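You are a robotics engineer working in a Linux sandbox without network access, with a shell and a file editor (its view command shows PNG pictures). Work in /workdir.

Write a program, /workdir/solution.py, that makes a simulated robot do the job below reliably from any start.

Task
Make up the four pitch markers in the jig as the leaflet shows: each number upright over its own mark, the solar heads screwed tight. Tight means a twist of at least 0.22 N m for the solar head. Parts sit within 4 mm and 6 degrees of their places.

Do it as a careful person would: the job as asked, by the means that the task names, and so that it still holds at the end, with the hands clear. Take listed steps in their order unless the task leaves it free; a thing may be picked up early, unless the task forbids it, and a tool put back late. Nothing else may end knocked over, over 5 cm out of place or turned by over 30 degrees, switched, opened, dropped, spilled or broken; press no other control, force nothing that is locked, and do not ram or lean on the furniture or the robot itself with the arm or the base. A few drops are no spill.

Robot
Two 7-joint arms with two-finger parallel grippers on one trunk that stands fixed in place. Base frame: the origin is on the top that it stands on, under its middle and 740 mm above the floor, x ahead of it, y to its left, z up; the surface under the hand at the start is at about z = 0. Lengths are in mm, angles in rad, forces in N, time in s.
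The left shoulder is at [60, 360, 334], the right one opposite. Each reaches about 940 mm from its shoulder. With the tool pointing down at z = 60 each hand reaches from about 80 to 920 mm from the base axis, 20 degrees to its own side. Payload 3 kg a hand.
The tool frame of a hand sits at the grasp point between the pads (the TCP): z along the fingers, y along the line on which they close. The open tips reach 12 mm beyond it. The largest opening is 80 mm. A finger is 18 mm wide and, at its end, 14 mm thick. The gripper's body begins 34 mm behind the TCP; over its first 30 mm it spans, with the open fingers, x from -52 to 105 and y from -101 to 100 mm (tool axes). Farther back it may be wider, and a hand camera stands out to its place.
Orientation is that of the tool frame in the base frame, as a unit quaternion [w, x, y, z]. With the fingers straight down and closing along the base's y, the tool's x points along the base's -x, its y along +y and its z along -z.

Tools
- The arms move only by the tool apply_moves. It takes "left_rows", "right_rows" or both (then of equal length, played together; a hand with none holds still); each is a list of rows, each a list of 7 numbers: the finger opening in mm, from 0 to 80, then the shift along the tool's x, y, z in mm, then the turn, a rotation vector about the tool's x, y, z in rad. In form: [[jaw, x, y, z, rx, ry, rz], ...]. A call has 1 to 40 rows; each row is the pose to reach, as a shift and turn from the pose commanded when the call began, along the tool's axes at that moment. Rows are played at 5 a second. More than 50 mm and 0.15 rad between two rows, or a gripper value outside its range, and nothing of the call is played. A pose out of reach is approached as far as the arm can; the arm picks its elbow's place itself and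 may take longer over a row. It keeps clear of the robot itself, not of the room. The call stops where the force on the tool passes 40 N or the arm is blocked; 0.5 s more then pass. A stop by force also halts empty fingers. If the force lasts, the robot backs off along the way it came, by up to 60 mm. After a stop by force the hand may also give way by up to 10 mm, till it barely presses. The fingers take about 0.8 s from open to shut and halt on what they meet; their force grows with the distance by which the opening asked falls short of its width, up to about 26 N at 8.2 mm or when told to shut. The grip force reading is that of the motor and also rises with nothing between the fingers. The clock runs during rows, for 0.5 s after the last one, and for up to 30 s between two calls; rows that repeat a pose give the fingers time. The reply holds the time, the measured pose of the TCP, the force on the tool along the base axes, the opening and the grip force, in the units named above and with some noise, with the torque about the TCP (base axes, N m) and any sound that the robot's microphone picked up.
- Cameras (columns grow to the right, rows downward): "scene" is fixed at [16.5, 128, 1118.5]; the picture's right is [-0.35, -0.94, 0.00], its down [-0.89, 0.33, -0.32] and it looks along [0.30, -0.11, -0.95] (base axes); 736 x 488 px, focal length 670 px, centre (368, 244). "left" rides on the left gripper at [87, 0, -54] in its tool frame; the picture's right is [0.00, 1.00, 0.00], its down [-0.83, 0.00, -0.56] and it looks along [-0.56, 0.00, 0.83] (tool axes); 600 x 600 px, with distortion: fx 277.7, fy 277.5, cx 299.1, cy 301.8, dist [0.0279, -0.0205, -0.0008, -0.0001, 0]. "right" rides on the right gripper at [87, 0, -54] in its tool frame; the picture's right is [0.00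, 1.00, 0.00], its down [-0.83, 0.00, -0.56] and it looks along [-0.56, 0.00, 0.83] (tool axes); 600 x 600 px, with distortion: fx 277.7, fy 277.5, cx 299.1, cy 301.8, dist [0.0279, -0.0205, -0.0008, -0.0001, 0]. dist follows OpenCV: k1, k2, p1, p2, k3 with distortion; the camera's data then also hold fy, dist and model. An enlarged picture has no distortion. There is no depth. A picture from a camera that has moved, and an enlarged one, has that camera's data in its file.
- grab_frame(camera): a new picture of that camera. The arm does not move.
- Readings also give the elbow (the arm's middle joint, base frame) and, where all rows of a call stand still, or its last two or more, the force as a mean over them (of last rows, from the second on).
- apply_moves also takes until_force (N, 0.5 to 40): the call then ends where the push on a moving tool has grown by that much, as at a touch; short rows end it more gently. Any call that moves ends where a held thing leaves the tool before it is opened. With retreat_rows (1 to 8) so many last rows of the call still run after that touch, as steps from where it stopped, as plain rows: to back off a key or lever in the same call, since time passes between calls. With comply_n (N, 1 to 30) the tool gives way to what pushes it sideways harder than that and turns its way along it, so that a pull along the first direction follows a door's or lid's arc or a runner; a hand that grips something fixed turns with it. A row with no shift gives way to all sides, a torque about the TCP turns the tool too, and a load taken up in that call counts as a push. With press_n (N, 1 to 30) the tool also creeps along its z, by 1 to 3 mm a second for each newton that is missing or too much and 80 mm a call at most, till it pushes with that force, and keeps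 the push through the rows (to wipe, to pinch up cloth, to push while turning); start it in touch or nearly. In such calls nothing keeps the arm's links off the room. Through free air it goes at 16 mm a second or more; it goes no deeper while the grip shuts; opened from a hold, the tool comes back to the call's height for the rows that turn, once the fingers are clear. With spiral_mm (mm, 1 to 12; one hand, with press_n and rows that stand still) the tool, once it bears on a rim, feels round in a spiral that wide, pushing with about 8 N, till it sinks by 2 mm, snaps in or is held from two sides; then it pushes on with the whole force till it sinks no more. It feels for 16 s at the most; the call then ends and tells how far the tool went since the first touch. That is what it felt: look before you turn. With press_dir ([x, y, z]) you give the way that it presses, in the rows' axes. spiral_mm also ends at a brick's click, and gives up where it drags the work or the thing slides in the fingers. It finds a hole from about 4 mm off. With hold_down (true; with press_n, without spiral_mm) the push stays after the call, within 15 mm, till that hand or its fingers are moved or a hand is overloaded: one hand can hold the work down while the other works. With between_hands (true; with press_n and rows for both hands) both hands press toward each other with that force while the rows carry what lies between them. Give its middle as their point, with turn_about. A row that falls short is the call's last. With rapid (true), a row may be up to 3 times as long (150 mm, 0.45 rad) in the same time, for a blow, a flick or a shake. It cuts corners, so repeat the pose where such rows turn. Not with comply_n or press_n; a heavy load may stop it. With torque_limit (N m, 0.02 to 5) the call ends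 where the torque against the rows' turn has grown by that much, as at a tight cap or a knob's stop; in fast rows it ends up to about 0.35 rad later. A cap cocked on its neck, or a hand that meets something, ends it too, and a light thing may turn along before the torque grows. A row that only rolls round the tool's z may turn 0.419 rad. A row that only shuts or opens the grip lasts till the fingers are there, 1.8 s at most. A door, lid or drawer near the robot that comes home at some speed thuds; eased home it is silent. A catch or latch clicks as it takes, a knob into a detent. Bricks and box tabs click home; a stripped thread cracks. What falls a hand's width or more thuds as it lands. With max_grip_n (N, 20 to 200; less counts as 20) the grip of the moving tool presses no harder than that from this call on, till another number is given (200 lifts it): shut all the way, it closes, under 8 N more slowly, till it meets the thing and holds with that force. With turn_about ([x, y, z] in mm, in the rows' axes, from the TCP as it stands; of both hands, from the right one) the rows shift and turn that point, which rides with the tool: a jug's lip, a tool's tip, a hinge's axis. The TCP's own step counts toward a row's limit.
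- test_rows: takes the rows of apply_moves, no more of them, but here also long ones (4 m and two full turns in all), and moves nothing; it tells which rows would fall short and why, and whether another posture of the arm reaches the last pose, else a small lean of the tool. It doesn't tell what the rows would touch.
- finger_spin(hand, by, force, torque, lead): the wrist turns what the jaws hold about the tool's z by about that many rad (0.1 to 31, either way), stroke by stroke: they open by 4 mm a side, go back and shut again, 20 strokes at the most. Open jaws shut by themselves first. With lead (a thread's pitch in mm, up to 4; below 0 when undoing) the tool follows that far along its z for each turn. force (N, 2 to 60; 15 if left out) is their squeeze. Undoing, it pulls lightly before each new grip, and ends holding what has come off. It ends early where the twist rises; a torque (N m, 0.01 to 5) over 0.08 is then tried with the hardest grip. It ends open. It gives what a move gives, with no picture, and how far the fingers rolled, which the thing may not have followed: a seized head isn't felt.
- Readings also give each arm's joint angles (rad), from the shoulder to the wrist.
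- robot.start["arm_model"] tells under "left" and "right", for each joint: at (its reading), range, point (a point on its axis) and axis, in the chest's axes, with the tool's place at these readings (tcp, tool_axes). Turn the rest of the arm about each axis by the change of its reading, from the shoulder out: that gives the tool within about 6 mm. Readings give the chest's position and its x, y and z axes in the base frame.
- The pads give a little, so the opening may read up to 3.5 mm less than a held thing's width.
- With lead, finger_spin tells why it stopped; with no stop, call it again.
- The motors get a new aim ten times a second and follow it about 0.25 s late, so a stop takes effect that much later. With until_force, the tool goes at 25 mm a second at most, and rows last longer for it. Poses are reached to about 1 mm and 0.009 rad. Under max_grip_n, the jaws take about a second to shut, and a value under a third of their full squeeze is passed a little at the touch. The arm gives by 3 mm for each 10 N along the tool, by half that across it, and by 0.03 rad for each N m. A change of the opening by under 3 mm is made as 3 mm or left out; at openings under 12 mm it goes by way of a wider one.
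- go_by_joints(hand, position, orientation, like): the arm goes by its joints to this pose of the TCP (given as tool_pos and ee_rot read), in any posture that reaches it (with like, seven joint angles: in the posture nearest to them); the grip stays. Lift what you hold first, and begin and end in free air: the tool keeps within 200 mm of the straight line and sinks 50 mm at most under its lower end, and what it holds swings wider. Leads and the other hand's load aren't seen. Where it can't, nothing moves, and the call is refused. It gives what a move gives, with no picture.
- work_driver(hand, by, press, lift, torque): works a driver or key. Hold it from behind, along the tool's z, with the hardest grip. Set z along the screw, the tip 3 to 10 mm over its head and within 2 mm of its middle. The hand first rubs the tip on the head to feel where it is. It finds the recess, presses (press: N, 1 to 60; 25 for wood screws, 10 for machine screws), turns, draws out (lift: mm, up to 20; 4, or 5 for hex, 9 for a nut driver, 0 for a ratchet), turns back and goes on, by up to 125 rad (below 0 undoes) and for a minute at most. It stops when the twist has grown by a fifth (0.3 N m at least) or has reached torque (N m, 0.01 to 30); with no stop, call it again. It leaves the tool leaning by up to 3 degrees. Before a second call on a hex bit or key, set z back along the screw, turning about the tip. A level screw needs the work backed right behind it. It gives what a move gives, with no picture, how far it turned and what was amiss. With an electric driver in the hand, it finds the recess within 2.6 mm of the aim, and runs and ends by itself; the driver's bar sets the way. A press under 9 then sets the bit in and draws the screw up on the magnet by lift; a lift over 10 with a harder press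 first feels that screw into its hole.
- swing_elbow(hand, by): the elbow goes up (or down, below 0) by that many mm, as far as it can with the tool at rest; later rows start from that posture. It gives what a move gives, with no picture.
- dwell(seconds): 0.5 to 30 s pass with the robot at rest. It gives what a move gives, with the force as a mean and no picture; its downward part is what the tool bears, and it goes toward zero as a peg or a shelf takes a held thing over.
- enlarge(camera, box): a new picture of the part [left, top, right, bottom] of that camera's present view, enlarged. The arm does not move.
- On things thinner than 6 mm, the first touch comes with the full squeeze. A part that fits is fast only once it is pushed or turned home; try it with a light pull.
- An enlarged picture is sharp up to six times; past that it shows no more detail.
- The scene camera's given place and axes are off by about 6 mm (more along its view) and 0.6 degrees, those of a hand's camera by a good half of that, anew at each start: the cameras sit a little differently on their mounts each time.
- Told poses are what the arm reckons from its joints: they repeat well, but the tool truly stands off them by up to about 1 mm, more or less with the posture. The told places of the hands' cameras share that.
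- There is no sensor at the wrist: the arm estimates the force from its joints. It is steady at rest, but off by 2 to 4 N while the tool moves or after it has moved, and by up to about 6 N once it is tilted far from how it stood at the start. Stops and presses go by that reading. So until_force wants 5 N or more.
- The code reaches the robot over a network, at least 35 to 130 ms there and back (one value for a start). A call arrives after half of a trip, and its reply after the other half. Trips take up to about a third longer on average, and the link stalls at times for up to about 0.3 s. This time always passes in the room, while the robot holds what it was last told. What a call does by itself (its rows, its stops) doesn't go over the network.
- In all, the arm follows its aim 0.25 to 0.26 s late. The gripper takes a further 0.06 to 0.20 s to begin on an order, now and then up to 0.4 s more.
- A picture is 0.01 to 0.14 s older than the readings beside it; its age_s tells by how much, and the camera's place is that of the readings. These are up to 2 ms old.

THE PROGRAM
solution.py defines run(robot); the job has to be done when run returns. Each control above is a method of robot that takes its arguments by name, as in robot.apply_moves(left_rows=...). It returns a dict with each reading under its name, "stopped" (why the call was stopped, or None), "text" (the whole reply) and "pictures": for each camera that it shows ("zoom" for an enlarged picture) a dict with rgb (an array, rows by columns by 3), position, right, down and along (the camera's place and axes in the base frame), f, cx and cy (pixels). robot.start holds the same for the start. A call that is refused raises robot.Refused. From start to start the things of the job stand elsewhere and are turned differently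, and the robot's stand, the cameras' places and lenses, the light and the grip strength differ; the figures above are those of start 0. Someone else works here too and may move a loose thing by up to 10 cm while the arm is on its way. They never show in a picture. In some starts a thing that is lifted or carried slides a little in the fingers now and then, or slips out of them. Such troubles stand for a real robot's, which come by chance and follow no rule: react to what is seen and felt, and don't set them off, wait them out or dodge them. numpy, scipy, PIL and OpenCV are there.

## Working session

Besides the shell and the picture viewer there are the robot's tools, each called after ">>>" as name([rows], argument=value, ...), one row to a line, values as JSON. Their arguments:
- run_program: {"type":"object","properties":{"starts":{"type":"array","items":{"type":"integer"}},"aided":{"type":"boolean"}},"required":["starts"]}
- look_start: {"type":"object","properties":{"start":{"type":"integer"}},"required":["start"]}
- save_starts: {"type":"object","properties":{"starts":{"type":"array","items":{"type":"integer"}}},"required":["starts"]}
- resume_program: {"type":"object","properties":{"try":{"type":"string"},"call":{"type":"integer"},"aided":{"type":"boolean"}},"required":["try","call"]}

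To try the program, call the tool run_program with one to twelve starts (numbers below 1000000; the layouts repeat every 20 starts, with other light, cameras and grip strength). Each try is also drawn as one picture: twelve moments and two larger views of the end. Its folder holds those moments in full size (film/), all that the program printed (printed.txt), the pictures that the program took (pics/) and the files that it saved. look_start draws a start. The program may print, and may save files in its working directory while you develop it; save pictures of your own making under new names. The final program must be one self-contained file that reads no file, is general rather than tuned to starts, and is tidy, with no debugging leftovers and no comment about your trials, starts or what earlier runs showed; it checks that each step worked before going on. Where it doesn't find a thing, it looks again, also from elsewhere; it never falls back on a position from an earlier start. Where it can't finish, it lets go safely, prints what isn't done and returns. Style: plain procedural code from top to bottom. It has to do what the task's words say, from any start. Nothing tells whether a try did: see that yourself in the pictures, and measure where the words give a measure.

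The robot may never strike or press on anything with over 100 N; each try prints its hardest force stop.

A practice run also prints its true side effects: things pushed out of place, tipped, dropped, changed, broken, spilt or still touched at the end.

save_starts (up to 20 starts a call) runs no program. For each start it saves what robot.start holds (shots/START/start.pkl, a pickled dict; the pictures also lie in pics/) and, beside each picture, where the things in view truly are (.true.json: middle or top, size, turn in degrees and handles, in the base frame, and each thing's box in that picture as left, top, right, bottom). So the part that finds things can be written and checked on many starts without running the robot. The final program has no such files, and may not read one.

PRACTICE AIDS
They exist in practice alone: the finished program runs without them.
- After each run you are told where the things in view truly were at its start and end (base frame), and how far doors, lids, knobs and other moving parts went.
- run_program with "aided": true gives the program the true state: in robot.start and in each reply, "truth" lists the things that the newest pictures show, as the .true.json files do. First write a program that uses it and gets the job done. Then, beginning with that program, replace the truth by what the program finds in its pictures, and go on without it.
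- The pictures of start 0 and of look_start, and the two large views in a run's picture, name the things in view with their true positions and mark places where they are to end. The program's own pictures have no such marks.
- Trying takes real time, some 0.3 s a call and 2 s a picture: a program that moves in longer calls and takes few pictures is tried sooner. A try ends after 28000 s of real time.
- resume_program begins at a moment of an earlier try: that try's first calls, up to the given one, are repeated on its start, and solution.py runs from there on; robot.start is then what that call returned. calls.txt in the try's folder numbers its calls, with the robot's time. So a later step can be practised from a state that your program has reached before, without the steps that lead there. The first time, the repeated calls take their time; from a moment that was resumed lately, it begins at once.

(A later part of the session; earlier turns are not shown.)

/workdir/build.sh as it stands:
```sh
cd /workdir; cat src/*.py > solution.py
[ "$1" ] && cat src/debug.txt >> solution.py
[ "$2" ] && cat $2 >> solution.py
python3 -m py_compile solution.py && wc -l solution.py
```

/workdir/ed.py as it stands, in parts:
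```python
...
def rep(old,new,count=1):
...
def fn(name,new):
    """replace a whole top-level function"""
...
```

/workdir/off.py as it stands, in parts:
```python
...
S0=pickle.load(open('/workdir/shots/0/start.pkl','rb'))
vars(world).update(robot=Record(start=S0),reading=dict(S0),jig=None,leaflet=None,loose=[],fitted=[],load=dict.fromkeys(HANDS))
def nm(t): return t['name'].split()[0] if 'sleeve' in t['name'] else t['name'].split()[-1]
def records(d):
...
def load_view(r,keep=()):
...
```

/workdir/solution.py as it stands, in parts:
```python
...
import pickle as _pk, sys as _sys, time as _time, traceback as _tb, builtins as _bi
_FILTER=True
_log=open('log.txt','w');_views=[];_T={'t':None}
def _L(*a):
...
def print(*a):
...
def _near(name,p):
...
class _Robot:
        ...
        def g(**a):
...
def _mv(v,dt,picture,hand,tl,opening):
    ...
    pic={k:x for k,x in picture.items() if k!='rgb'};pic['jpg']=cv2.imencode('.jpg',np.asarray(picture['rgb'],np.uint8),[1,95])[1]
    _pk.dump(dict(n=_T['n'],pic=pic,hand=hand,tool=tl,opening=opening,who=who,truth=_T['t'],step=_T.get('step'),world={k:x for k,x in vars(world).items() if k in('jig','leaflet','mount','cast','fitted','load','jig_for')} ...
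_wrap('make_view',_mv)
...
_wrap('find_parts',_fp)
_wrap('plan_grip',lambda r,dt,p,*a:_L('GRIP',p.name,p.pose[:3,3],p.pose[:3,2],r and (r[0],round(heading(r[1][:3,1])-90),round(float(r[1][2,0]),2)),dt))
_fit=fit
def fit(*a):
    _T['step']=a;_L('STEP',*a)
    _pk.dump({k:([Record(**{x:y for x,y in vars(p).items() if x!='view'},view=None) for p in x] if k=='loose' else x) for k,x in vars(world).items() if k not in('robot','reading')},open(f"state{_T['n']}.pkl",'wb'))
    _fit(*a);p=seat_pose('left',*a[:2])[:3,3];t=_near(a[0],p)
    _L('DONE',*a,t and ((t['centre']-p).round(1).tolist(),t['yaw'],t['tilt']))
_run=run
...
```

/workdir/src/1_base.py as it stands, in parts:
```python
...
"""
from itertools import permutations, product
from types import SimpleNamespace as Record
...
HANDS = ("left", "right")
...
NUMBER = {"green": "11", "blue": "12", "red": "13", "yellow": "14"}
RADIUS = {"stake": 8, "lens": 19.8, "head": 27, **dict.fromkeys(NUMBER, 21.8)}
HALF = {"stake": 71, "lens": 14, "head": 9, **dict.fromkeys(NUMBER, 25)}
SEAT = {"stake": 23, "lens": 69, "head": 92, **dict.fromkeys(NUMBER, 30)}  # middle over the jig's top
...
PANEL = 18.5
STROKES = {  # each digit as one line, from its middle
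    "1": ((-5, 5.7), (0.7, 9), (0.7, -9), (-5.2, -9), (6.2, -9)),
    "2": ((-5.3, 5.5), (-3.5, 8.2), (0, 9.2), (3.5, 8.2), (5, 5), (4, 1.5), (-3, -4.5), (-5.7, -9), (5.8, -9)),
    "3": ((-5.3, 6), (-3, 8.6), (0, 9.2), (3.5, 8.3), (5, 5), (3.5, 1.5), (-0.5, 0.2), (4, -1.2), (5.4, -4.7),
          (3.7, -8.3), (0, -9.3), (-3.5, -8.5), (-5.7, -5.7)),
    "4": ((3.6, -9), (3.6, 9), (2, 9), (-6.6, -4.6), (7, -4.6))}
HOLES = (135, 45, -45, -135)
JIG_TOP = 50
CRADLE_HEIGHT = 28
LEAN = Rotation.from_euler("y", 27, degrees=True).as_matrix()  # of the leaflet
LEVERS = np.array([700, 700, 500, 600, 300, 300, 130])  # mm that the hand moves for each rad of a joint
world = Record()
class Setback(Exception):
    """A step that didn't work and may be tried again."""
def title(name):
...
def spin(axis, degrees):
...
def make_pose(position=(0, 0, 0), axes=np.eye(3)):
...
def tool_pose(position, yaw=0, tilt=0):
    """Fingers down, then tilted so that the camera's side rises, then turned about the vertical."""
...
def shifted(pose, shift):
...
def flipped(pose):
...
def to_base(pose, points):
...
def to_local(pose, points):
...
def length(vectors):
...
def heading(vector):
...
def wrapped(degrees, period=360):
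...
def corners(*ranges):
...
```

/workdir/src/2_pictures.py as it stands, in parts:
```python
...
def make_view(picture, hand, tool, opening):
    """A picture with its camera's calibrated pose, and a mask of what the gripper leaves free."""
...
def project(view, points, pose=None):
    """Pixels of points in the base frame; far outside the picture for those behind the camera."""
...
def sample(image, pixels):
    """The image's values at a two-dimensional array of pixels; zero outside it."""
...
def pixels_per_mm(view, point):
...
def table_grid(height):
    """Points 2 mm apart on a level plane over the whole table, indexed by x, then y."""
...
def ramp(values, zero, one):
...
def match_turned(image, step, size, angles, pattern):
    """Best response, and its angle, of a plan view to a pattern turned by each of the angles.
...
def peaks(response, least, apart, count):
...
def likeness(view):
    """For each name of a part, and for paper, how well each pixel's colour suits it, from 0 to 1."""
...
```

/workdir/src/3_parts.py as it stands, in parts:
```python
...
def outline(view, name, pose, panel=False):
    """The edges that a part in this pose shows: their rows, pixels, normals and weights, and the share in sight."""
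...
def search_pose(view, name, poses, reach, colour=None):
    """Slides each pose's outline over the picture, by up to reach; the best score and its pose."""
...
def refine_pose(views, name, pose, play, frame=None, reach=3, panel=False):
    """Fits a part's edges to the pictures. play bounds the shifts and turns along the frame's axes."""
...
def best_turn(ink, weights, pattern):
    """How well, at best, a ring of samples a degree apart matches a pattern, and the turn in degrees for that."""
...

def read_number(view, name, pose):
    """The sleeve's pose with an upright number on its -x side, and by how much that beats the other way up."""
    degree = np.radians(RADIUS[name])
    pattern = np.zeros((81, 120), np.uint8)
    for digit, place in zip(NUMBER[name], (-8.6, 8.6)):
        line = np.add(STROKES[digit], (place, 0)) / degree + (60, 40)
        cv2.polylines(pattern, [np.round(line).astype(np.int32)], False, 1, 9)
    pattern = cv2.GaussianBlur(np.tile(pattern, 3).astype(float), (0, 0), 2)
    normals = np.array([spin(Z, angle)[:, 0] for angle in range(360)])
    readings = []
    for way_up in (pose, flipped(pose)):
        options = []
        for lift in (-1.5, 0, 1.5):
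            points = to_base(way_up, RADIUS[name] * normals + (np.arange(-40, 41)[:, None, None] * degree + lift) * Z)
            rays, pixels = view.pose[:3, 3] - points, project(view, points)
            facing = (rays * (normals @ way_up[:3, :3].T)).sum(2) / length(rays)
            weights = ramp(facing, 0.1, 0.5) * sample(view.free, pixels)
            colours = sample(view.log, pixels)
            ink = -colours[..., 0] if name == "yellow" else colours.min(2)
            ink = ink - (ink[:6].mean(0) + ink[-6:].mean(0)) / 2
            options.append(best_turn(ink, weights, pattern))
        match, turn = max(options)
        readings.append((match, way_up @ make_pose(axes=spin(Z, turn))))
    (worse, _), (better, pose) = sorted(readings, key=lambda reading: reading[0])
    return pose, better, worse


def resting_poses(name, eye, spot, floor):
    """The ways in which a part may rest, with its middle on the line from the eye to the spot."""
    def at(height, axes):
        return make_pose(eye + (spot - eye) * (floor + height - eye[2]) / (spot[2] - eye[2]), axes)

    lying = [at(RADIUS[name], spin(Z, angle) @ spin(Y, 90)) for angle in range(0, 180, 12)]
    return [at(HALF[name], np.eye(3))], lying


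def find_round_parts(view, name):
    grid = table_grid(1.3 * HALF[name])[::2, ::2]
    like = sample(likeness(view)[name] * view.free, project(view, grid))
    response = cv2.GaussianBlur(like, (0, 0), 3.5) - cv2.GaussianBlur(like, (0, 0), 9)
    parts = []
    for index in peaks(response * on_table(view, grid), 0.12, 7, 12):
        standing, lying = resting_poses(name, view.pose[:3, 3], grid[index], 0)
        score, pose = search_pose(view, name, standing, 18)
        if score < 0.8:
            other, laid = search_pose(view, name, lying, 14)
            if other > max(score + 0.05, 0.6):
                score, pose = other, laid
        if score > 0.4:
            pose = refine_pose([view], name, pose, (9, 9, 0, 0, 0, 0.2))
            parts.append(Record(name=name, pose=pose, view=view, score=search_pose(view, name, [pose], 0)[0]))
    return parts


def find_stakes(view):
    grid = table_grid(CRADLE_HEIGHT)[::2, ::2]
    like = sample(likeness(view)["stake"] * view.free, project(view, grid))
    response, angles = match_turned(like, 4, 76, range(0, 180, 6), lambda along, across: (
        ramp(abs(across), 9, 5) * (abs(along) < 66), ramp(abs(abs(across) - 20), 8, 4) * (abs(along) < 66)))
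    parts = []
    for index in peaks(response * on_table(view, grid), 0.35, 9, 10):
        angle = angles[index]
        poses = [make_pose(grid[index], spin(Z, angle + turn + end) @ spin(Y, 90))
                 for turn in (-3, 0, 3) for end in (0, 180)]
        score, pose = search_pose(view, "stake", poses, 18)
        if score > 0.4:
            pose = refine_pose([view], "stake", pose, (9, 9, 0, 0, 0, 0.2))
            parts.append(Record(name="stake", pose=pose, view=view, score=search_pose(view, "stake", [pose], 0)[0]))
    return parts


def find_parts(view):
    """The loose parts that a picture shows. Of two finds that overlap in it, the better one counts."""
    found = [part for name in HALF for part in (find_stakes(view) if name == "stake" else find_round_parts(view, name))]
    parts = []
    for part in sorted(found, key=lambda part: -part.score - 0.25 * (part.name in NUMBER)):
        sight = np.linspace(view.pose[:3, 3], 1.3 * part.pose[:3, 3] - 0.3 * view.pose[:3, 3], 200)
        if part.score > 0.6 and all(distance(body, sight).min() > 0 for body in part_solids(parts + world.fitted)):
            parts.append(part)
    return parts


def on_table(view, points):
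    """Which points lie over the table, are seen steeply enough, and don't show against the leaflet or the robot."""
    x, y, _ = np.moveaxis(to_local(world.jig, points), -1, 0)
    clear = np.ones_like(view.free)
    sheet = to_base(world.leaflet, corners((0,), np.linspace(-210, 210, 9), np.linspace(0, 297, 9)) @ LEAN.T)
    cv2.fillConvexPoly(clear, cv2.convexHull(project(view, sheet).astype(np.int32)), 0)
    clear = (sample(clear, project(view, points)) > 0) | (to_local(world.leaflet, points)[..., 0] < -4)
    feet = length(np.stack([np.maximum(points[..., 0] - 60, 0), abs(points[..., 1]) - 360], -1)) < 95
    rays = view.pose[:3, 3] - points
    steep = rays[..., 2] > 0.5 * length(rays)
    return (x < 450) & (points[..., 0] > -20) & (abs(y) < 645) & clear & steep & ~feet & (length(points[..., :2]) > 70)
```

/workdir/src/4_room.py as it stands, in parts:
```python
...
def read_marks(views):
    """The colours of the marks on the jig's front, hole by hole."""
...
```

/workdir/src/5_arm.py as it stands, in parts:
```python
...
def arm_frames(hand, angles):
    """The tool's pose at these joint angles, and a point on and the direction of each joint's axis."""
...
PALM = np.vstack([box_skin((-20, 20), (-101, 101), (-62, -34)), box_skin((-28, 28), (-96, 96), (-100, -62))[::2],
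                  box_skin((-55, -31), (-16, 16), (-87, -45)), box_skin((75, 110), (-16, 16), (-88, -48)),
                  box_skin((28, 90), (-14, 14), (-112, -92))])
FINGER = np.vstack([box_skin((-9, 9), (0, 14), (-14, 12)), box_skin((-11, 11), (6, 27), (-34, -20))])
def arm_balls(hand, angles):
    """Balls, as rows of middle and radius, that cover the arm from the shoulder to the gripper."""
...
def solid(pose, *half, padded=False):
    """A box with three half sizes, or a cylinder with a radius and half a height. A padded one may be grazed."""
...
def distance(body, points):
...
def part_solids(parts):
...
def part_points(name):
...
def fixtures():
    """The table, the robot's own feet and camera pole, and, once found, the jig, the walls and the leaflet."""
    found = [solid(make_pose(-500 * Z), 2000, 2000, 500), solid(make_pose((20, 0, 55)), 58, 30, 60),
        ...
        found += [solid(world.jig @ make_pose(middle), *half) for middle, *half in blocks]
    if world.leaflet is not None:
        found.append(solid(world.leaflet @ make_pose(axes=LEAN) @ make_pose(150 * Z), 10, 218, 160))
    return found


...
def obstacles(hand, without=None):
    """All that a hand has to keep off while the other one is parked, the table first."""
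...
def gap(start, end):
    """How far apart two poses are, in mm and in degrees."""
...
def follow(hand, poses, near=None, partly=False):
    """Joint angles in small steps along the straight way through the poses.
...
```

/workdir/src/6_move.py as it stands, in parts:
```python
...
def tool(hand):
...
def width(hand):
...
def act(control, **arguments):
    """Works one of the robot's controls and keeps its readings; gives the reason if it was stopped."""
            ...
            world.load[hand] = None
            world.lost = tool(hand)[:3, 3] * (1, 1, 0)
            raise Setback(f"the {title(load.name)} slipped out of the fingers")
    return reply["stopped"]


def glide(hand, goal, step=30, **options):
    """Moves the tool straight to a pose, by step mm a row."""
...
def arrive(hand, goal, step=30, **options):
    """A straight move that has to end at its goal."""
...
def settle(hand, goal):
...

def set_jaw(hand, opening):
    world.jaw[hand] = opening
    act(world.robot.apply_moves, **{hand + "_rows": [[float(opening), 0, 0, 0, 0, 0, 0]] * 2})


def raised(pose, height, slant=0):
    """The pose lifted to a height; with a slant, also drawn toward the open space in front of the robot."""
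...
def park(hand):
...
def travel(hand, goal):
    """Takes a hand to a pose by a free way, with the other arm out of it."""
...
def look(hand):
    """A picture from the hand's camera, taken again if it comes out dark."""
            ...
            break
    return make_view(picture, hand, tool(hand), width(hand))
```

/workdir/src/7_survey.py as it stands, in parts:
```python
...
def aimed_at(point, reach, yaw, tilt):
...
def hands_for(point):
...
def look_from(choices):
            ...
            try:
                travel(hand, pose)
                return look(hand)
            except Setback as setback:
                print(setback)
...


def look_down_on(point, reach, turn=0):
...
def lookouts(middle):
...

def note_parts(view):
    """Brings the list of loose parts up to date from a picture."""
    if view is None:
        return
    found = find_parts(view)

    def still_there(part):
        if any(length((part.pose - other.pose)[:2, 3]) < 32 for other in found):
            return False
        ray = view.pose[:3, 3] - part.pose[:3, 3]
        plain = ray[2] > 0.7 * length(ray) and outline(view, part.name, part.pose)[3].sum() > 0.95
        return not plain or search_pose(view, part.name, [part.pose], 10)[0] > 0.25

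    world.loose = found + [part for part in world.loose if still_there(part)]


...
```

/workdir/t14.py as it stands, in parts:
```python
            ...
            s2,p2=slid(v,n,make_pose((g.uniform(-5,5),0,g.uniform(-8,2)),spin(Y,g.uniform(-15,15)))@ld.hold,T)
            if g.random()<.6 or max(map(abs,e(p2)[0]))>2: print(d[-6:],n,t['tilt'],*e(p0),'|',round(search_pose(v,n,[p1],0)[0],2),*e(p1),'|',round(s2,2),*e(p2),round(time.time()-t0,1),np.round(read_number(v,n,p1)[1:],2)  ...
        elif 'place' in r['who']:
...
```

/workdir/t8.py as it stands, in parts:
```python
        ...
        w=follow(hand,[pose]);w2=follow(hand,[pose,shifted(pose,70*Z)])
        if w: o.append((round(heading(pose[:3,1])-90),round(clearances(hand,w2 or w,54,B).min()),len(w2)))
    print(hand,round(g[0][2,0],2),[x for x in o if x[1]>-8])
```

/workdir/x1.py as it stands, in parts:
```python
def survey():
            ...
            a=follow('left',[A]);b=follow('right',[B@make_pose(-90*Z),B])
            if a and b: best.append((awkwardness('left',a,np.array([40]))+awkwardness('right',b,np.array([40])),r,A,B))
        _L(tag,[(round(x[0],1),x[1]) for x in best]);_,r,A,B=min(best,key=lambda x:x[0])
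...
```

View /workdir/v/a.png

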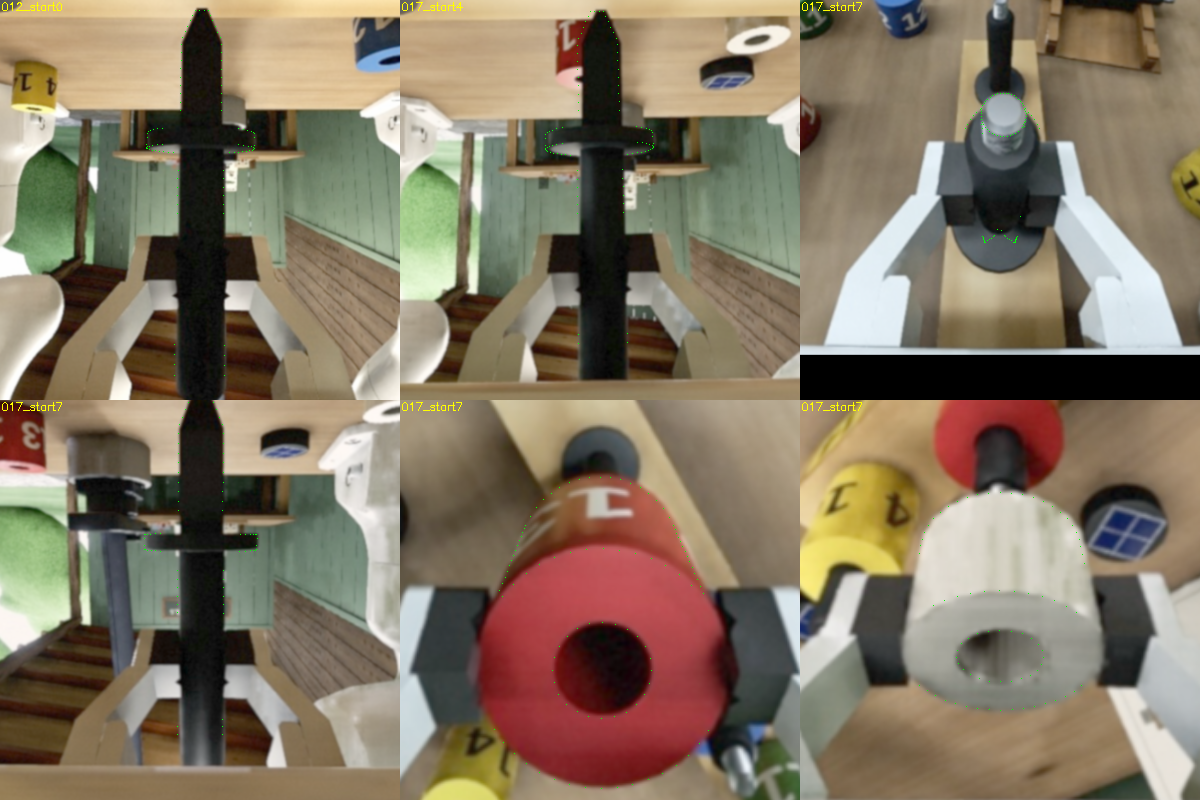

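```bash
cd /workdir && cp -r src src_old && cat > e2.py <<'E'
from ed import *
rep("from itertools import permutations, product","from itertools import islice, permutations, product")
rep("(-8.6, 8.6)","(-8.9, 8.3)")
fn('read_number','''
def read_number(view, name, pose):
    """The sleeve's pose with an upright number on its -x side; None if the number can't be read."""
    degree = np.radians(RADIUS[name])
    pattern = np.zeros((81, 120), np.uint8)
    for digit, place in zip(NUMBER[name], (-8.9, 8.3)):
        line = np.add(STROKES[digit], (place, 0)) / degree + (60, 40)
        cv2.polylines(pattern, [np.round(line).astype(np.int32)], False, 1, 9)
    pattern = cv2.GaussianBlur(np.tile(pattern, 3).astype(float), (0, 0), 2)
    normals = np.array([spin(Z, angle)[:, 0] for angle in range(360)])
    best = (0.66, None)
    for way_up, lift in product((pose, flipped(pose)), (-1.5, 0, 1.5)):
        points = to_base(way_up, RADIUS[name] * normals + (np.arange(-40, 41)[:, None, None] * degree + lift) * Z)
        rays, pixels = view.pose[:3, 3] - points, project(view, points)
        facing = (rays * (normals @ way_up[:3, :3].T)).sum(2) / length(rays)
        weights = ramp(facing, 0.1, 0.5) * sample(view.free, pixels)
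        colours = sample(view.log, pixels)
        ink = -colours[..., 0] if name == "yellow" else colours.min(2)
        match, turn = best_turn(ink - (ink[:6].mean(0) + ink[-6:].mean(0)) / 2, weights, pattern)
        if match > best[0] and weights.mean() > 0.06:
            best = (match, way_up @ make_pose(axes=spin(Z, turn)))
    return best[1]


def read_panel(view, pose):
    """The head's pose with its panel on the +z side and square to its axes; None if neither face is plain to see."""
    eye = to_local(pose, view.pose[:3, 3])
    pose = pose if eye[2] > 0 else flipped(pose)
    span = np.arange(-27, 27.1, 0.5)
    face = corners(span, span, (9.5,)).reshape(len(span), len(span), 3)
    pixels = project(view, to_base(pose, face))
    response, angles = match_turned(sample(view.log[..., 0], pixels), 0.5, 24, range(0, 90, 2), lambda x, y: (
        ramp(panel_line_distance(x, y), 1, 0.5), ramp(abs(panel_line_distance(x, y) - 3.5), 1.5, 1)))
    response[length(face[..., :2]) > 5] = 0
    index = np.unravel_index(response.argmax(), response.shape)
    world.dbg = response[index]
    if response[index] > 0.2:
        return pose @ make_pose(face[index] * (1, 1, 0), spin(Z, angles[index]))
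    plain = abs(eye[2]) > 0.4 * length(eye) and pixels_per_mm(view, pose[:3, 3]) > 0.9
    bare = sample(view.free * (1 - likeness(view)["panel"]), pixels)[length(face[..., :2]) < 18].mean() > 0.95
    return flipped(pose) if plain and bare and response[index] < 0.12 else None


def panel_line_distance(x, y):
    """How far points on a head's top are from the white frame and cross of its panel."""
    outer, inner = np.maximum(abs(x), abs(y)) - (PANEL - 0.7), np.minimum(abs(x), abs(y))
    return np.where(outer > 0, outer, np.minimum(-outer, inner))


def read_way_up(view, name, pose):
    """The pose with the part's own top on its +z side; None if the picture doesn't tell."""
    if name in NUMBER:
        return read_number(view, name, pose)
    return read_panel(view, pose) if name == "head" else pose
''')
fn('resting_poses','''
def rests(name):
    """How a part may rest on the table, the best way first: its angle from upright and the height of its middle."""
    return [(98, 16.3)] if name == "stake" else [(0, HALF[name]), (90, RADIUS[name]), (180, HALF[name])]


def resting_poses(view, spot, pitch, height, headings):
    """Poses with their middle at a height on the line of sight through the spot."""
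    eye = view.pose[:3, 3]
    middle = eye + (spot - eye) * (height - eye[2]) / (spot[2] - eye[2])
    return [make_pose(middle, spin(Z, angle) @ spin(Y, pitch)) for angle in headings]


def measure_part(view, name, pose, read=False):
    """A part as this picture shows it, at the height and slope of a rough pose."""
    pose = refine_pose([view], name, pose, (9, 9, 0, 0, 0, 0.2 * length(pose[:2, 2])))
    return Record(name=name, pose=pose, view=view, read=read, score=search_pose(view, name, [pose], 0)[0])
''')
fn('find_round_parts','''
def find_round_parts(view, name):
    grid = table_grid(1.3 * HALF[name])[::2, ::2]
    like = sample(likeness(view)[name] * view.free, project(view, grid))
    response = cv2.GaussianBlur(like, (0, 0), 3.5) - cv2.GaussianBlur(like, (0, 0), 9)
    parts = []
    for index in peaks(response * on_table(view, grid), 0.12, 7, 12):
        score, pose = search_pose(view, name, resting_poses(view, grid[index], *rests(name)[0], [0]), 18)
        if score < 0.8 and name in world.upset:
            other, lying = search_pose(view, name, resting_poses(view, grid[index], *rests(name)[1], range(0, 180, 12)), 14)
            if other > max(score + 0.05, 0.6):
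                score, pose = other, lying
        if score > 0.4:
            parts.append(measure_part(view, name, pose))
    return parts
''')
fn('find_stakes','''
def find_stakes(view):
    grid = table_grid(CRADLE_HEIGHT)[::2, ::2]
    like = sample(likeness(view)["stake"] * view.free, project(view, grid))
    response, angles = match_turned(like, 4, 76, range(0, 180, 6), lambda along, across: (
        ramp(abs(across), 9, 5) * (abs(along) < 66), ramp(abs(abs(across) - 20), 8, 4) * (abs(along) < 66)))
    parts = []
    for index in peaks(response * on_table(view, grid), 0.35, 9, 10):
        cradled = not world.cradle or min(length(slot[:3, 3] - grid[index]) for slot in world.cradle) < 40
        pitch, height = (90, CRADLE_HEIGHT) if cradled else rests("stake")[0]
        headings = angles[index] + np.array([-3, 0, 3, 177, 180, 183])
        score, pose = search_pose(view, "stake", resting_poses(view, grid[index], pitch, height, headings), 18)
        if score > 0.4:
            parts.append(measure_part(view, "stake", pose))
    return parts
''')
fn('find_parts','''
def find_parts(view):
    """The loose parts that a picture shows, known ones and new ones. Of two finds that overlap, the better one counts."""
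    found = [(part.score, part) for name in HALF
             for part in (find_stakes(view) if name == "stake" else find_round_parts(view, name))]
    for known in world.loose:
        score, pose = search_pose(view, known.name, [known.pose], 6)
        if score > 0.4 and steepness(view, pose[:3, 3]) > 0.3:
            part = measure_part(view, known.name, pose, known.read)
            found.append((part.score + 0.1, part))
    parts = []
    for score, part in sorted(found, key=lambda find: -find[0] - 0.25 * (find[1].name in NUMBER)):
        sight = np.linspace(view.pose[:3, 3], 1.3 * part.pose[:3, 3] - 0.3 * view.pose[:3, 3], 200)
        if score > 0.6 and all(distance(body, sight).min() > 0 for body in part_solids(parts + world.fitted)):
            parts.append(part)
            pose = read_way_up(view, part.name, part.pose)
            if pose is not None:
                part.pose, part.read = pose, True
    return parts


def steepness(view, points):
    """The sine of the angle at which the camera looks down on the points."""
    rays = view.pose[:3, 3] - points
    return rays[..., 2] / length(rays)
''')
rep('''    rays = view.pose[:3, 3] - points
    steep = rays[..., 2] > 0.5 * length(rays)
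    return (x < 450) & (points[..., 0] > -20) & (abs(y) < 645) & clear & steep & ~feet & (length(points[..., :2]) > 70)
''','''    feet |= length(points[..., :2]) < 70
    return (x < 450) & (points[..., 0] > -20) & (abs(y) < 645) & clear & ~feet & (steepness(view, points) > 0.5)
''')
# arm
rep('''    if world.leaflet is not None:
        found.append(solid(world.leaflet @ make_pose(axes=LEAN) @ make_pose(150 * Z), 10, 218, 160))
    return found''','''    if world.leaflet is not None:
        found.append(solid(world.leaflet @ make_pose(axes=LEAN) @ make_pose(150 * Z), 10, 218, 160))
    blocks = ((-25 * Z, 60, 25, 3), ((45, 0, -14), 5, 25, 13), ((-45, 0, -14), 5, 25, 13))
    return found + [solid(slot @ make_pose(middle), *half) for slot in world.cradle for middle, *half in blocks]''')
rep("the jig, the walls and the leaflet.","the jig, walls, leaflet and cradle.")
fn('clearances','''
def hand_room(poses, opening, bodies, load=None):
    """For each body, how near the hand and its load come to it in any of the poses; 40 stands for far."""
    finger = FINGER + opening / 2 * Y
    points = np.vstack([PALM, finger, finger * (1, -1, 1)] + ([to_base(load.hold, part_points(load.name))] if load else []))
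    middles, skins = (np.array([to_base(pose, local) for pose in poses]) for local in (-40 * Z, points))
    return np.array([distance(body, skins[distance(body, middles) < 170]).min(initial=40) for body in bodies])


def clearances(hand, way, opening, bodies, load=None):
    """For each body, how near the forearm, the hand and its load come to it on a way."""
    balls = np.vstack([arm_balls(hand, angles)[7:] for angles in way])
    room = np.minimum([(distance(body, balls[:, :3]) - balls[:, 3]).min() for body in bodies],
                      hand_room([arm_frames(hand, angles)[0] for angles in way], opening, bodies, load))
    return np.where([body.padded for body in bodies] & (room > 0), 40, room)
''')
rep('''            world.lost = tool(hand)[:3, 3] * (1, 1, 0)
''','''            world.let_go = (tool(hand) @ load.hold)[:3, 3]
            world.upset.add(load.name)
''')
fn('note_parts','''
def note_parts(view):
    """Brings the list of loose parts up to date from a picture."""
    if view is None:
        return
    found = find_parts(view)

    def still_there(part):
        if any(length((part.pose - other.pose)[:2, 3]) < 32 for other in found):
            return False
        plain = steepness(view, part.pose[:3, 3]) > 0.7 and outline(view, part.name, part.pose)[3].sum() > 0.95
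        return not plain or search_pose(view, part.name, [part.pose], 10)[0] > 0.25

    world.loose = found + [part for part in world.loose if still_there(part)]
''')
rep('''        note_parts(view)
    return read_marks(close)''','''        note_parts(view)
    seek(list(HALF), world.jig[:3, 3])
    world.cradle = [make_pose(part.pose[:3, 3], spin(Z, heading(part.pose[:3, 2]))) for part in named("stake", world.loose)]
    return read_marks(close)''')
fn('seek','''
def named(name, parts):
    return [part for part in parts if part.name == name]


def seek(names, spot):
    """Looks over the table, from a spot outward and then more closely, while any part of these names is missing."""
    points = sorted([spot * (1, 1, 0)] + lookouts(world.jig[1, 3]), key=lambda point: length(point - spot))
    for reach, turn in ((380, 0), (280, 90), (280, -90)):
        for point in points:
            missing = [name for name in names if len(named(name, world.loose + world.fitted)) < (1 if name in NUMBER else 4)]
            if not missing:
                return
            note_parts(look_down_on(point, reach, turn))
        world.upset.update(missing)
''')
rep('''                travel(hand, pose)
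                return look(hand)''','''                travel(hand, pose)
                set_jaw(hand, 80)
                return look(hand)''')
fn('set_jaw','''
def set_jaw(hand, opening):
    world.jaw[hand] = opening
    if abs(width(hand) - opening) > 2:
        act(world.robot.apply_moves, **{hand + "_rows": [[float(opening), 0, 0, 0, 0, 0, 0]] * 2})
''')
E
python3 e2.py
cat > src/8_handle.py <<'E'
# ---------------------------------------------------------------- planning grips

def seat_pose(hand, name, hole, yaw=0):
    return world.jig_for[hand] @ make_pose((0, hole, SEAT[name]), spin(Z, yaw))


def free_spot(bodies):
    """An open place on the table that both arms reach well."""
    points = corners(range(240, 600, 20), range(-300, 301, 20), (0,))
    room = np.min([distance(body, points + 20 * Z) for body in bodies[1:]], 0)
    return points[(np.minimum(room, 100) - length(points - (400, 0, 0)) / 10).argmax()]


def destinations(hand, load, hole, bodies):
    """Groups of poses to bring the load to: its seats, else places on the table from which to grip it anew."""
    yaws = range(SLEEVE_LEAD, 360, 120) if load.name in NUMBER else range(0, 360, 90 if load.name == "stake" else 20)
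    yield [seat_pose(hand, load.name, hole, yaw) for yaw in yaws]
    spot = free_spot(bodies)
    for pitch, height in rests(load.name):
        axes = min((spin(Y, pitch) @ spin(Z, roll) for roll in range(360)), key=lambda axes: axes[2] @ load.hold[2, :3])
        yield [make_pose(spot + height * Z, spin(Z, yaw) @ axes) for yaw in range(0, 360, 30)]


def above(load, goal):
    """The tool pose that holds the load clear over its goal, in line with it."""
    over_post = goal[2, 3] > JIG_TOP and load.name != "stake"
    clear = SEAT["stake"] + HALF["stake"] + 12 if over_post else 15
    return raised(goal, JIG_TOP + clear + HALF[load.name]) @ np.linalg.inv(load.hold)


def failures_near(hand, pose):
    return sum(hand == other and max(np.divide(gap(pose, tried), (15, 25))) < 1 for other, tried in world.failed)


def plan_delivery(hand, load, hole, bodies, first=0):
    """Where best to bring the load, and where the tool lets go of it; None if there is no way."""
    for rank, goals in islice(enumerate(destinations(hand, load, hole, bodies)), first, None):
        options = []
        for goal in goals:
            drops = range(0, 21, 4) if rank == 0 and load.name != "head" else (0, 2, 4)
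            releases = [shifted(goal @ np.linalg.inv(load.hold), drop * Z) for drop in drops]
            for release in islice((pose for pose in releases if pose[2, 2] < 0.1
                                   and hand_room([pose], load.opening, bodies).min() > 1.2), 1):
                way = follow(hand, [above(load, goal), release, release @ make_pose(-50 * Z)])
                if way and (room := clearances(hand, way, load.opening, bodies)).min() > 1:
                    askew = abs(wrapped(heading(release[:3, 1]) - heading(world.jig[:3, 1])))
                    cost = (awkwardness(hand, way, room) + (release - releases[0])[2, 3] / 4 + askew / 400
                            + 5 * failures_near(hand, release) + min(sum(gap(tool(hand), above(load, goal))) / 50, 1))
                    options.append(Record(goal=goal, release=release, rank=rank, cost=cost))
        if options:
            return min(options, key=lambda option: option.cost)
    return None


def grips(part, step):
    """Ways to take a part from above, so many degrees apart: the tool's pose, the width gripped, and a cost."""
    axis, half = part.pose[:3, 2], HALF[part.name]
    pitch = np.degrees(np.arctan2(length(axis[:2]), axis[2]))
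    frame = make_pose(part.pose[:3, 3], spin(Z, heading(axis + 1e-4 * X)) @ spin(Y, pitch))
    for yaw, tilt in product(np.arange(0, 360, step), np.arange(-180, 180, step)):
        off_end = min(abs(tilt), 180 - abs(tilt)) if part.name == "lens" else abs(tilt)
        cost = (off_end / 30) ** 2 + (tilt > 0)
        if part.name == "stake":
            for extra, height in enumerate((22, 46, -2)):
                yield frame @ tool_pose(height * Z, yaw, tilt), 2 * RADIUS["stake"], cost + 2 * extra
        else:
            height = (half - 4.5) * np.clip(2 - abs(tilt) / 45, -1, 1)
            yield frame @ tool_pose(height * Z, yaw, tilt), 2 * RADIUS[part.name], cost
            if tilt == 90:
                yield frame @ tool_pose(0 * Z, yaw, tilt) @ make_pose(axes=spin(Z, 90)), 2 * half, 15
                yield frame @ tool_pose(0 * Z, yaw, tilt) @ make_pose(axes=spin(Z, -90)), 2 * half, 15


def backed_off(pose, height):
    """The tool pose drawn upward, but not along the line on which the fingers close."""
    up = Z - pose[2, 1] * pose[:3, 1]
    return shifted(pose, height * up / length(up))


def free_grips(part):
    """The grips that an arm can take up, roughly the best first. Finer and tighter ones follow the plain ones."""
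    bodies = {hand: obstacles(hand) for hand in HANDS}
    near = [body for body in bodies["left"] if not body.padded and distance(body, part.pose[:3, 3]) < 170]
    for step, spare in ((15, 14), (7.5, 7)):
        options = []
        for pose, span, cost in grips(part, step):
            if pose[2, 2] > -0.55 or abs(pose[2, 1]) > 0.6:
                continue
            cost += (np.arccos(min(-pose[2, 2], 1)) / 0.52) ** 2 + 10 * abs(pose[2, 1])
            across = length(np.cross(pose[:3, 2], part.pose[:3, 2]))
            for back in np.arange(3 * across, min(12.1, 7 / (across + 1e-6)), 3):
                drawn = pose @ make_pose(-back * Z)
                room = hand_room([drawn], span + spare, near)
                if room.min() > 0.8:
                    options.append((cost + back / 3 + crowding(room), cost + back / 3, drawn, span))
                    break
        for (_, cost, pose, span), hand in product(sorted(options, key=lambda option: option[0]), HANDS):
            way = follow(hand, [pose, backed_off(pose, 70)])
            if way and (room := clearances(hand, way, span + spare, bodies[hand])).min() > 0.8:
                cost += awkwardness(hand, way, room) + 5 * failures_near(hand, pose)
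                cost += 2 * min(sum(gap(tool(hand), backed_off(pose, 70))) / 30, 1)
                yield Record(hand=hand, pose=pose, span=span, opening=span + spare, cost=cost)


def as_load(part, pose, opening):
    """The part as the tool holds it when it grips in this pose. Either end of a lens may be its top."""
    hold = np.linalg.inv(pose) @ part.pose
    return Record(name=part.name, opening=opening, hold=flipped(hold) if part.name == "lens" and hold[2, 2] > 0 else hold)


def plan_grip(part, hole):
    """The grip that brings a part nearest to its seat; None if there is none."""
    found, best = free_grips(part), (np.inf, None)
    bodies = {hand: obstacles(hand, part) for hand in HANDS}
    for _ in range(3):
        for grip in sorted(islice(found, 40), key=lambda grip: grip.cost):
            plan = plan_delivery(grip.hand, as_load(part, grip.pose, grip.opening), hole, bodies[grip.hand])
            if plan and plan.rank < best[0]:
                best = (plan.rank, grip)
            if best[0] == 0:
                return grip
    return best[1]


# ---------------------------------------------------------------- picking and placing

def approach(name, hole):
    """Brings a hand over a part of this name, following the part if it has moved; gives the part and the grip."""
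    spot = None
    for _ in range(8):
        if not named(name, world.loose):
            seek([name], world.jig[:3, 3] if spot is None else spot)
        parts = sorted(named(name, world.loose),
                       key=lambda part: -part.score if spot is None else length(part.pose[:3, 3] - spot))
        part, grip = next(((part, grip) for part in parts if (grip := plan_grip(part, hole))), (None, None))
        if not grip:
            raise Setback(f"no {title(name)} can be {'reached' if parts else 'found'}")
        over = backed_off(grip.pose, 70)
        if spot is not None and max(gap(tool(grip.hand), over)) < 8:
            if part.view is world.view:
                return part, grip
            world.loose = [other for other in world.loose if other is not part]
            seek([name], spot)
            raise Setback(f"the {title(name)} doesn't show where it was")
        spot, world.aim = part.pose[:3, 3], (grip.hand, grip.pose)
        travel(grip.hand, over)
        set_jaw(grip.hand, 80)
        note_parts(look(grip.hand))
    raise Setback(f"the {title(name)} doesn't keep still")


def pick(name, hole):
    """Takes up a part of this name; gives the hand that holds it."""
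    part, grip = approach(name, hole)
    hand = grip.hand
    world.jaw[hand] = grip.opening
    arrive(hand, backed_off(grip.pose, 32), 15)
    arrive(hand, grip.pose, 5, until_force=10)
    settle(hand, grip.pose)
    set_jaw(hand, 0)
    world.loose = [other for other in world.loose if other is not part]
    if abs(width(hand) + 1 - grip.span) > 3.5:
        set_jaw(hand, grip.opening)
        world.let_go = part.pose[:3, 3]
        raise Setback(f"the fingers didn't close on the {title(name)}")
    world.load[hand] = as_load(part, tool(hand), grip.opening)
    arrive(hand, backed_off(grip.pose, 100 if part.pose[2, 3] > JIG_TOP else 50), 15)
    return hand


def check_hold(hand):
    """Measures how the load sits in the fingers now."""
    load, view = world.load[hand], look(hand)
    pose = read_way_up(view, load.name, tool(hand) @ load.hold)
    if pose is not None and load.name in NUMBER:
        load.hold = np.linalg.inv(tool(hand)) @ pose


def carry(hand, hole, first=0):
    """Brings the load over the place where it is to go, as it sits in the fingers then; gives the plan."""
    load = world.load[hand]
    for count in range(5):
        plan = plan_delivery(hand, load, hole, obstacles(hand), first)
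        if not plan:
            break
        over, world.aim = above(load, plan.goal), (hand, plan.release)
        if count and max(gap(tool(hand), over)) < 6:
            settle(hand, over)
            return plan
        travel(hand, over)
        check_hold(hand)
    raise Setback(f"the {title(load.name)} can't be brought to its place")


def put(hand, hole, first=0):
    """Lowers the load into its marker, or else onto the table, and lets go."""
    load, plan = world.load[hand], carry(hand, hole, first)
    glide(hand, plan.release, 4, until_force=8)
    if tool(hand)[2, 3] > plan.release[2, 3] + (7 if load.name == "head" or plan.rank else 3):
        glide(hand, above(load, plan.goal), 10)
        raise Setback(f"the {title(load.name)} doesn't go home")
    world.load[hand], world.let_go = None, plan.goal[:3, 3]
    set_jaw(hand, load.opening)
    if plan.rank:
        world.upset.add(load.name)
        world.loose.append(Record(name=load.name, pose=plan.goal, view=None, read=True, score=1))
    glide(hand, tool(hand) @ make_pose(-50 * Z), 15)
    set_jaw(hand, 80)


def seen_in_seat(name, hole):
    """The pose of the part of this name that is in the marker; None if the pictures show none."""
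    middle = seat_pose("left", name, hole)[:3, 3]
    hand = min(HANDS, key=lambda hand: length(tool(hand)[:3, 3] - middle))
    for turn in (None, 0, 60):
        view = look(hand) if turn is None else look_from(
            (hand, aimed_at(middle, 220, turn + yaw, 0)) for yaw in (0, 120, -120) for hand in hands_for(middle))
        if view:
            seat = seat_pose(view.hand, name, hole)
            pose = refine_pose([view], name, seat, (0.5, 0.5, 5, 0, 0, 0))
            if search_pose(view, name, [pose], 0)[0] > 0.36 and gap(pose, seat)[0] < 7:
                pose = read_way_up(view, name, pose)
                if pose is not None:
                    return pose
    return None


def check_seat(name, hole):
    """Finds out where the part has got to since it left the fingers; tells whether it sits right in its marker."""
    seat = seat_pose("left", name, hole, SLEEVE_LEAD * (name in NUMBER))
    pose = seen_in_seat(name, hole) if length((world.let_go - seat[:3, 3])[:2]) < 30 else None
    spot, world.let_go = world.let_go, None
    if pose is None:
        seek([name], spot)
        return False
    if pose[2, 2] < 0 or name in NUMBER and abs(wrapped(heading(pose[:3, 0]) - heading(seat[:3, 0]), 120)) > 4.5:
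        world.loose.append(Record(name=name, pose=pose, view=None, read=True, score=1))
        raise Setback(f"the {title(name)} sits the wrong way round")
    world.fitted.append(Record(name=name, hole=hole, pose=seat))
    return True


def tighten(hole):
    """Screws down the head that rests on the stud in this hole."""
    options = []
    for hand, yaw in product(HANDS, range(0, 360, 30)):
        pose = tool_pose(seat_pose(hand, "head", hole)[:3, 3] + 8.5 * Z, yaw)
        way = follow(hand, [shifted(pose, 50 * Z)] + [pose @ make_pose(axes=spin(Z, turn)) for turn in (0, -30, 30)])
        if way and (room := clearances(hand, way, 66, obstacles(hand))).min() > 1:
            cost = awkwardness(hand, way, room) + 5 * failures_near(hand, pose) + min(sum(gap(tool(hand), pose)) / 300, 2)
            options.append((cost, hand, pose))
    if not options:
        raise Setback("the head can't be reached from above")
    _, hand, pose = min(options, key=lambda option: option[0])
    world.aim = (hand, pose)
    travel(hand, shifted(pose, 50 * Z))
    world.jaw[hand] = 66
    arrive(hand, pose, 5, until_force=10)
    settle(hand, pose)
    for _ in range(4):
        stopped = act(world.robot.finger_spin, hand=hand, by=31, lead=1.25, torque=0.35)
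        if stopped:
            break
    set_jaw(hand, 66)
    glide(hand, shifted(pose, 50 * Z), 15)
    set_jaw(hand, 80)
    look(hand)
    if "torque asked for" not in str(stopped):
        raise Setback(f"the head didn't come tight: {stopped}")


E
cat > src/9_run.py <<'E'
# ---------------------------------------------------------------- the job

def fit(name, hole):
    """Gets a part of this name into the marker in this hole, and a head tight."""
    world.failed = []
    for _ in range(14):
        world.aim = None
        try:
            if not any(part.hole == hole for part in named(name, world.fitted)):
                if world.let_go is None:
                    put(next((hand for hand in HANDS if world.load[hand]), None) or pick(name, hole), hole)
                if not check_seat(name, hole):
                    continue
            if name == "head":
                tighten(hole)
            return
        except Setback as setback:
            print(setback)
            world.failed += [world.aim] if world.aim else []
    raise Setback(f"the {title(name)} couldn't be fitted")


def run(robot):
    vars(world).update(robot=robot, reading=dict(robot.start), jig=None, leaflet=None, let_go=None, view=None,
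                       loose=[], fitted=[], cradle=[], upset=set(), jig_for={}, cast={},
                       mount={hand: np.zeros(6) for hand in HANDS}, load=dict.fromkeys(HANDS), jaw=dict.fromkeys(HANDS, 80))
    try:
        colours = survey()
        for names in (["stake"] * 4, colours, ["lens"] * 4, ["head"] * 4):
            for name, hole in zip(names, HOLES):
                fit(name, hole)
    except Setback as setback:
        print(setback)
    for hand in HANDS:
        park(hand)
E
cat > e3.py <<'E'
from ed import *
rep('''JIG_TOP = 50
''','''JIG_TOP = 50
SLEEVE_LEAD = 3  # degrees that tightening the head turns the sleeve back, through the stake's play in its hole
''')
fn('awkwardness','''
def crowding(room):
    return 4 * np.exp(-room / 6).sum()


def awkwardness(hand, way, room):
    """A cost for a way that comes close to things or takes joints near their ends."""
    low, high = np.transpose(world.robot.start["arm_model"][hand]["range"])
    return crowding(room) + (((2 * np.array(way) - low - high) / (high - low)) ** 6).max(0).sum()
''')
rep('''    return make_view(picture, hand, tool(hand), width(hand))''','''    world.view = make_view(picture, hand, tool(hand), width(hand))
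    return world.view''')
rep("_FILTER=True","_FILTER=False")
rep("r and (r[0],round(heading(r[1][:3,1])-90),round(float(r[1][2,0]),2))","r and (r.hand,round(heading(r.pose[:3,1])-90),round(float(r.pose[2,0]),2),r.opening,round(float(r.cost),1))")
rep("if k not in('robot','reading')}","if k not in('robot','reading','view')}")
rep("'fitted','load','jig_for')}","'fitted','load','jig_for','cradle','upset')}")
rep("_L('DONE',*a,t and ((t['centre']-p).round(1).tolist(),t['yaw'],t['tilt']))","_L('DONE',*a,t and ((t['centre']-p).round(1).tolist(),t['yaw'],t['tilt']),[wrapped(_near(n,p)['yaw']+90,120) for n in NUMBER if _near(n,p) and _near(n,p)['centre'][2]>70])")
E
python3 e3.py; sed -i 's/loose=\[\],fitted=\[\],/loose=[],fitted=[],cradle=[],upset=set(),failed=[],/' off.py; ./build.sh debug; grep -h "torque asked" -r runs/00*/printed.txt | head -2 | cut -c1-600
```

```text
1397 solution.py
STOPPED the twist at the wrist rose to the torque asked for
 191.8 [375.1, 26.0, 145.7] [-0.002, -0.2, 0.98, 0.002] F [0.6, -0.5, -0.4] T [-0.1, -0.1, -0.02] w 67.9 0.1 {'stopped': 'the twist at the wrist rose to the torque asked for', 'fingers rolled': 2.478, 'strokes': 3}
```

```bash
cd /workdir && export OMP_NUM_THREADS=1 && cat > t16.py <<'E'
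from off import *
R=[]
for d in ['012_start0','012_start2','012_start3','017_start4','017_start7']:
    for r in records('runs/'+d):
        if not r['step']: continue
        v=load_view(r)
        for t in r['truth']:
            if nm(t)=='head':
                pose=make_pose(t['centre']);ray=v.pose[:3,3]-pose[:3,3]
                if ray[2]<.35*length(ray) or outline(v,'head',pose)[3].sum()<.8: continue
                t0=time.time();p=read_panel(v,shifted(pose,(1,-2,0)))
                R.append((round(pixels_per_mm(v,pose[:3,3]),1),round(ray[2]/length(ray),1),round(float(world.dbg),2),None if p is None else (round(p[2,2]),round(length((p-pose)[:3,3]),1),round(wrapped(heading(p[:3,0])-t['yaw'],90)))))
print(time.time()-t0,*[str(tuple(map(float,r[:3])))+str(r[3] and tuple(map(float,r[3]))) for r in sorted(R,key=lambda r:r[0])])
from t7 import st
for d,n,name in(('017_start4',69,'stake'),('017_start4',129,'green'),('017_start7',max(int(f.split('state')[1][:-4]) for f in glob.glob('runs/017_start7/state*')),'lens'),):
    st(d,n)
    for p in named(name,world.loose)+(named('head',world.loose) if name=='lens' else []):
        t0=time.time();g=plan_grip(p,-135);print(p.name,p.pose[:3,3].round(),g and (g.hand,g.pose[:3,2].round(2),g.pose[2,0].round(2),g.pose[2,3].round(),g.opening,round(g.cost,1)),round(time.time()-t0,1))
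E
python3 t16.py
```

```text
0.07370281219482422 (0.7, 0.5, 0.53)(1.0, 0.5, 0.0) (0.7, 0.6, 0.04)None (0.7, 0.6, 0.43)(1.0, 1.1, -2.0) (0.8, 0.5, 0.59)(1.0, 2.1, 0.0) (0.8, 0.5, 0.58)(1.0, 1.4, -2.0) (0.8, 0.4, 0.24)(1.0, 3.0, -1.0) (0.8, 0.5, 0.91)(1.0, 0.7, 2.0) (0.8, 0.4, 0.52)(1.0, 2.1, 0.0) (0.8, 0.7, 0.45)(1.0, 0.7, 2.0) (0.8, 0.7, 0.03)None (0.8, 0.6, 0.65)(1.0, 0.5, 0.0) (0.9, 0.6, 0.9)(1.0, 0.5, 0.0) (0.9, 0.7, 0.31)(1.0, 0.7, 0.0) (0.9, 0.8, 0.85)(1.0, 0.7, 0.0) (0.9, 0.7, 0.76)(1.0, 0.0, 2.0) (0.9, 0.7, 0.77)(1.0, 1.0, -1.0) (0.9, 0.7, 0.78)(1.0, 1.0, -1.0) (1.0, 0.6, 0.85)(1.0, 0.5, 0.0) (1.0, 0.6, 0.29)(1.0, 0.7, 0.0) (1.0, 0.7, 0.89)(1.0, 0.5, 0.0) (1.0, 0.8, 1.21)(1.0, 0.5, -1.0) (1.0, 0.6, 0.64)(1.0, 0.5, 2.0) (1.0, 0.6, 0.64)(1.0, 0.5, 2.0) (1.0, 0.7, 0.23)(1.0, 1.1, 0.0) (1.0, 0.7, 0.19)None (1.0, 0.8, 0.85)(1.0, 0.7, 0.0) (1.0, 0.8, 0.86)(1.0, 0.7, 0.0) (1.0, 0.8, 0.17)None (1.0, 0.8, 0.13)None (1.0, 0.4, 0.29)(1.0, 1.6, -2.0) (1.0, 0.7, 1.23)(1.0, 0.7, 1.0) (1.0, 0.8, 0.63)(1.0, 0.5, 1.0) (1.0, 0.8, 1.18)(1.0, 0.5, 0.0) (1.0, 0.8, 1.19)(1.0, 1.1, 0.0) (1.0, 0.9, 1.21)(1.0, 1.0, -1.0) (1.0, 0.8, 0.99)(1.0, 1.5, -1.0) (1.1, 0.4, 0.38)(1.0, 1.8, -1.0) (1.1, 0.5, 1.0)(1.0, 1.0, -1.0) (1.1, 0.7, 1.12)(1.0, 1.1, -1.0) (1.1, 0.7, 0.88)(1.0, 1.0, -1.0) (1.2, 0.4, 0.41)(1.0, 1.4, -1.0) (1.2, 0.9, 1.3)(1.0, 0.0, 0.0) (1.2, 0.7, 0.88)(1.0, 1.1, -1.0) (1.2, 0.8, 1.42)(1.0, 0.7, -1.0) (1.3, 0.7, 1.41)(1.0, 0.5, -1.0) (1.3, 0.5, 1.08)(1.0, 1.1, -1.0) (1.3, 0.7, 0.93)(1.0, 0.0, 1.0) (1.3, 0.7, 1.28)(1.0, 1.0, 0.0) (1.4, 0.7, 1.3)(1.0, 0.5, 0.0) (1.4, 0.7, 1.27)(1.0, 0.0, 0.0) (1.4, 0.7, 1.23)(1.0, 0.5, -1.0) (1.5, 0.5, 1.26)(1.0, 0.0, 0.0) (1.7, 0.4, 0.81)(1.0, 1.0, 0.0) (1.8, 0.8, 1.0)(1.0, 0.7, 0.0) (1.9, 0.9, 1.42)(1.0, 0.0, 0.0) (2.2, 0.6, 1.28)(1.0, 1.0, 0.0)
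stake [491. 285.  28.] ('left', array([-0.46, -0.19, -0.87]), np.float64(-0.5), np.float64(30.0), 30, np.float64(12.9)) 3.2
stake [452. 377.  28.] ('left', array([-0.46, -0.19, -0.87]), np.float64(-0.5), np.float64(30.0), 30, np.float64(13.1)) 3.0
stake [471. 332.  28.] ('left', array([-0.24, -0.1 , -0.97]), np.float64(-0.26), np.float64(31.0), 30, np.float64(13.6)) 3.0
green [ 427. -261.   25.] ('left', array([-0., -0., -1.]), np.float64(0.0), np.float64(46.0), 57.6, np.float64(3.6)) 1.5
lens [ 165. -249.   14.] None 16.0
head [ 415. -146.    9.] ('left', array([-0., -0., -1.]), np.float64(0.0), np.float64(14.0), 68, np.float64(7.3)) 3.1
head [  35. -209.    9.] ('right', array([ 0.5 , -0.5 , -0.71]), np.float64(0.71), np.float64(17.0), 68, np.float64(16.0)) 14.1
head [ 330. -362.    9.] ('left', array([-0., -0., -1.]), np.float64(-0.0), np.float64(14.0), 68, np.float64(6.8)) 2.3
head [ 436. -307.    9.] ('left', array([-0., -0., -1.]), np.float64(-0.0), np.float64(14.0), 68, np.float64(6.8)) 1.6
```

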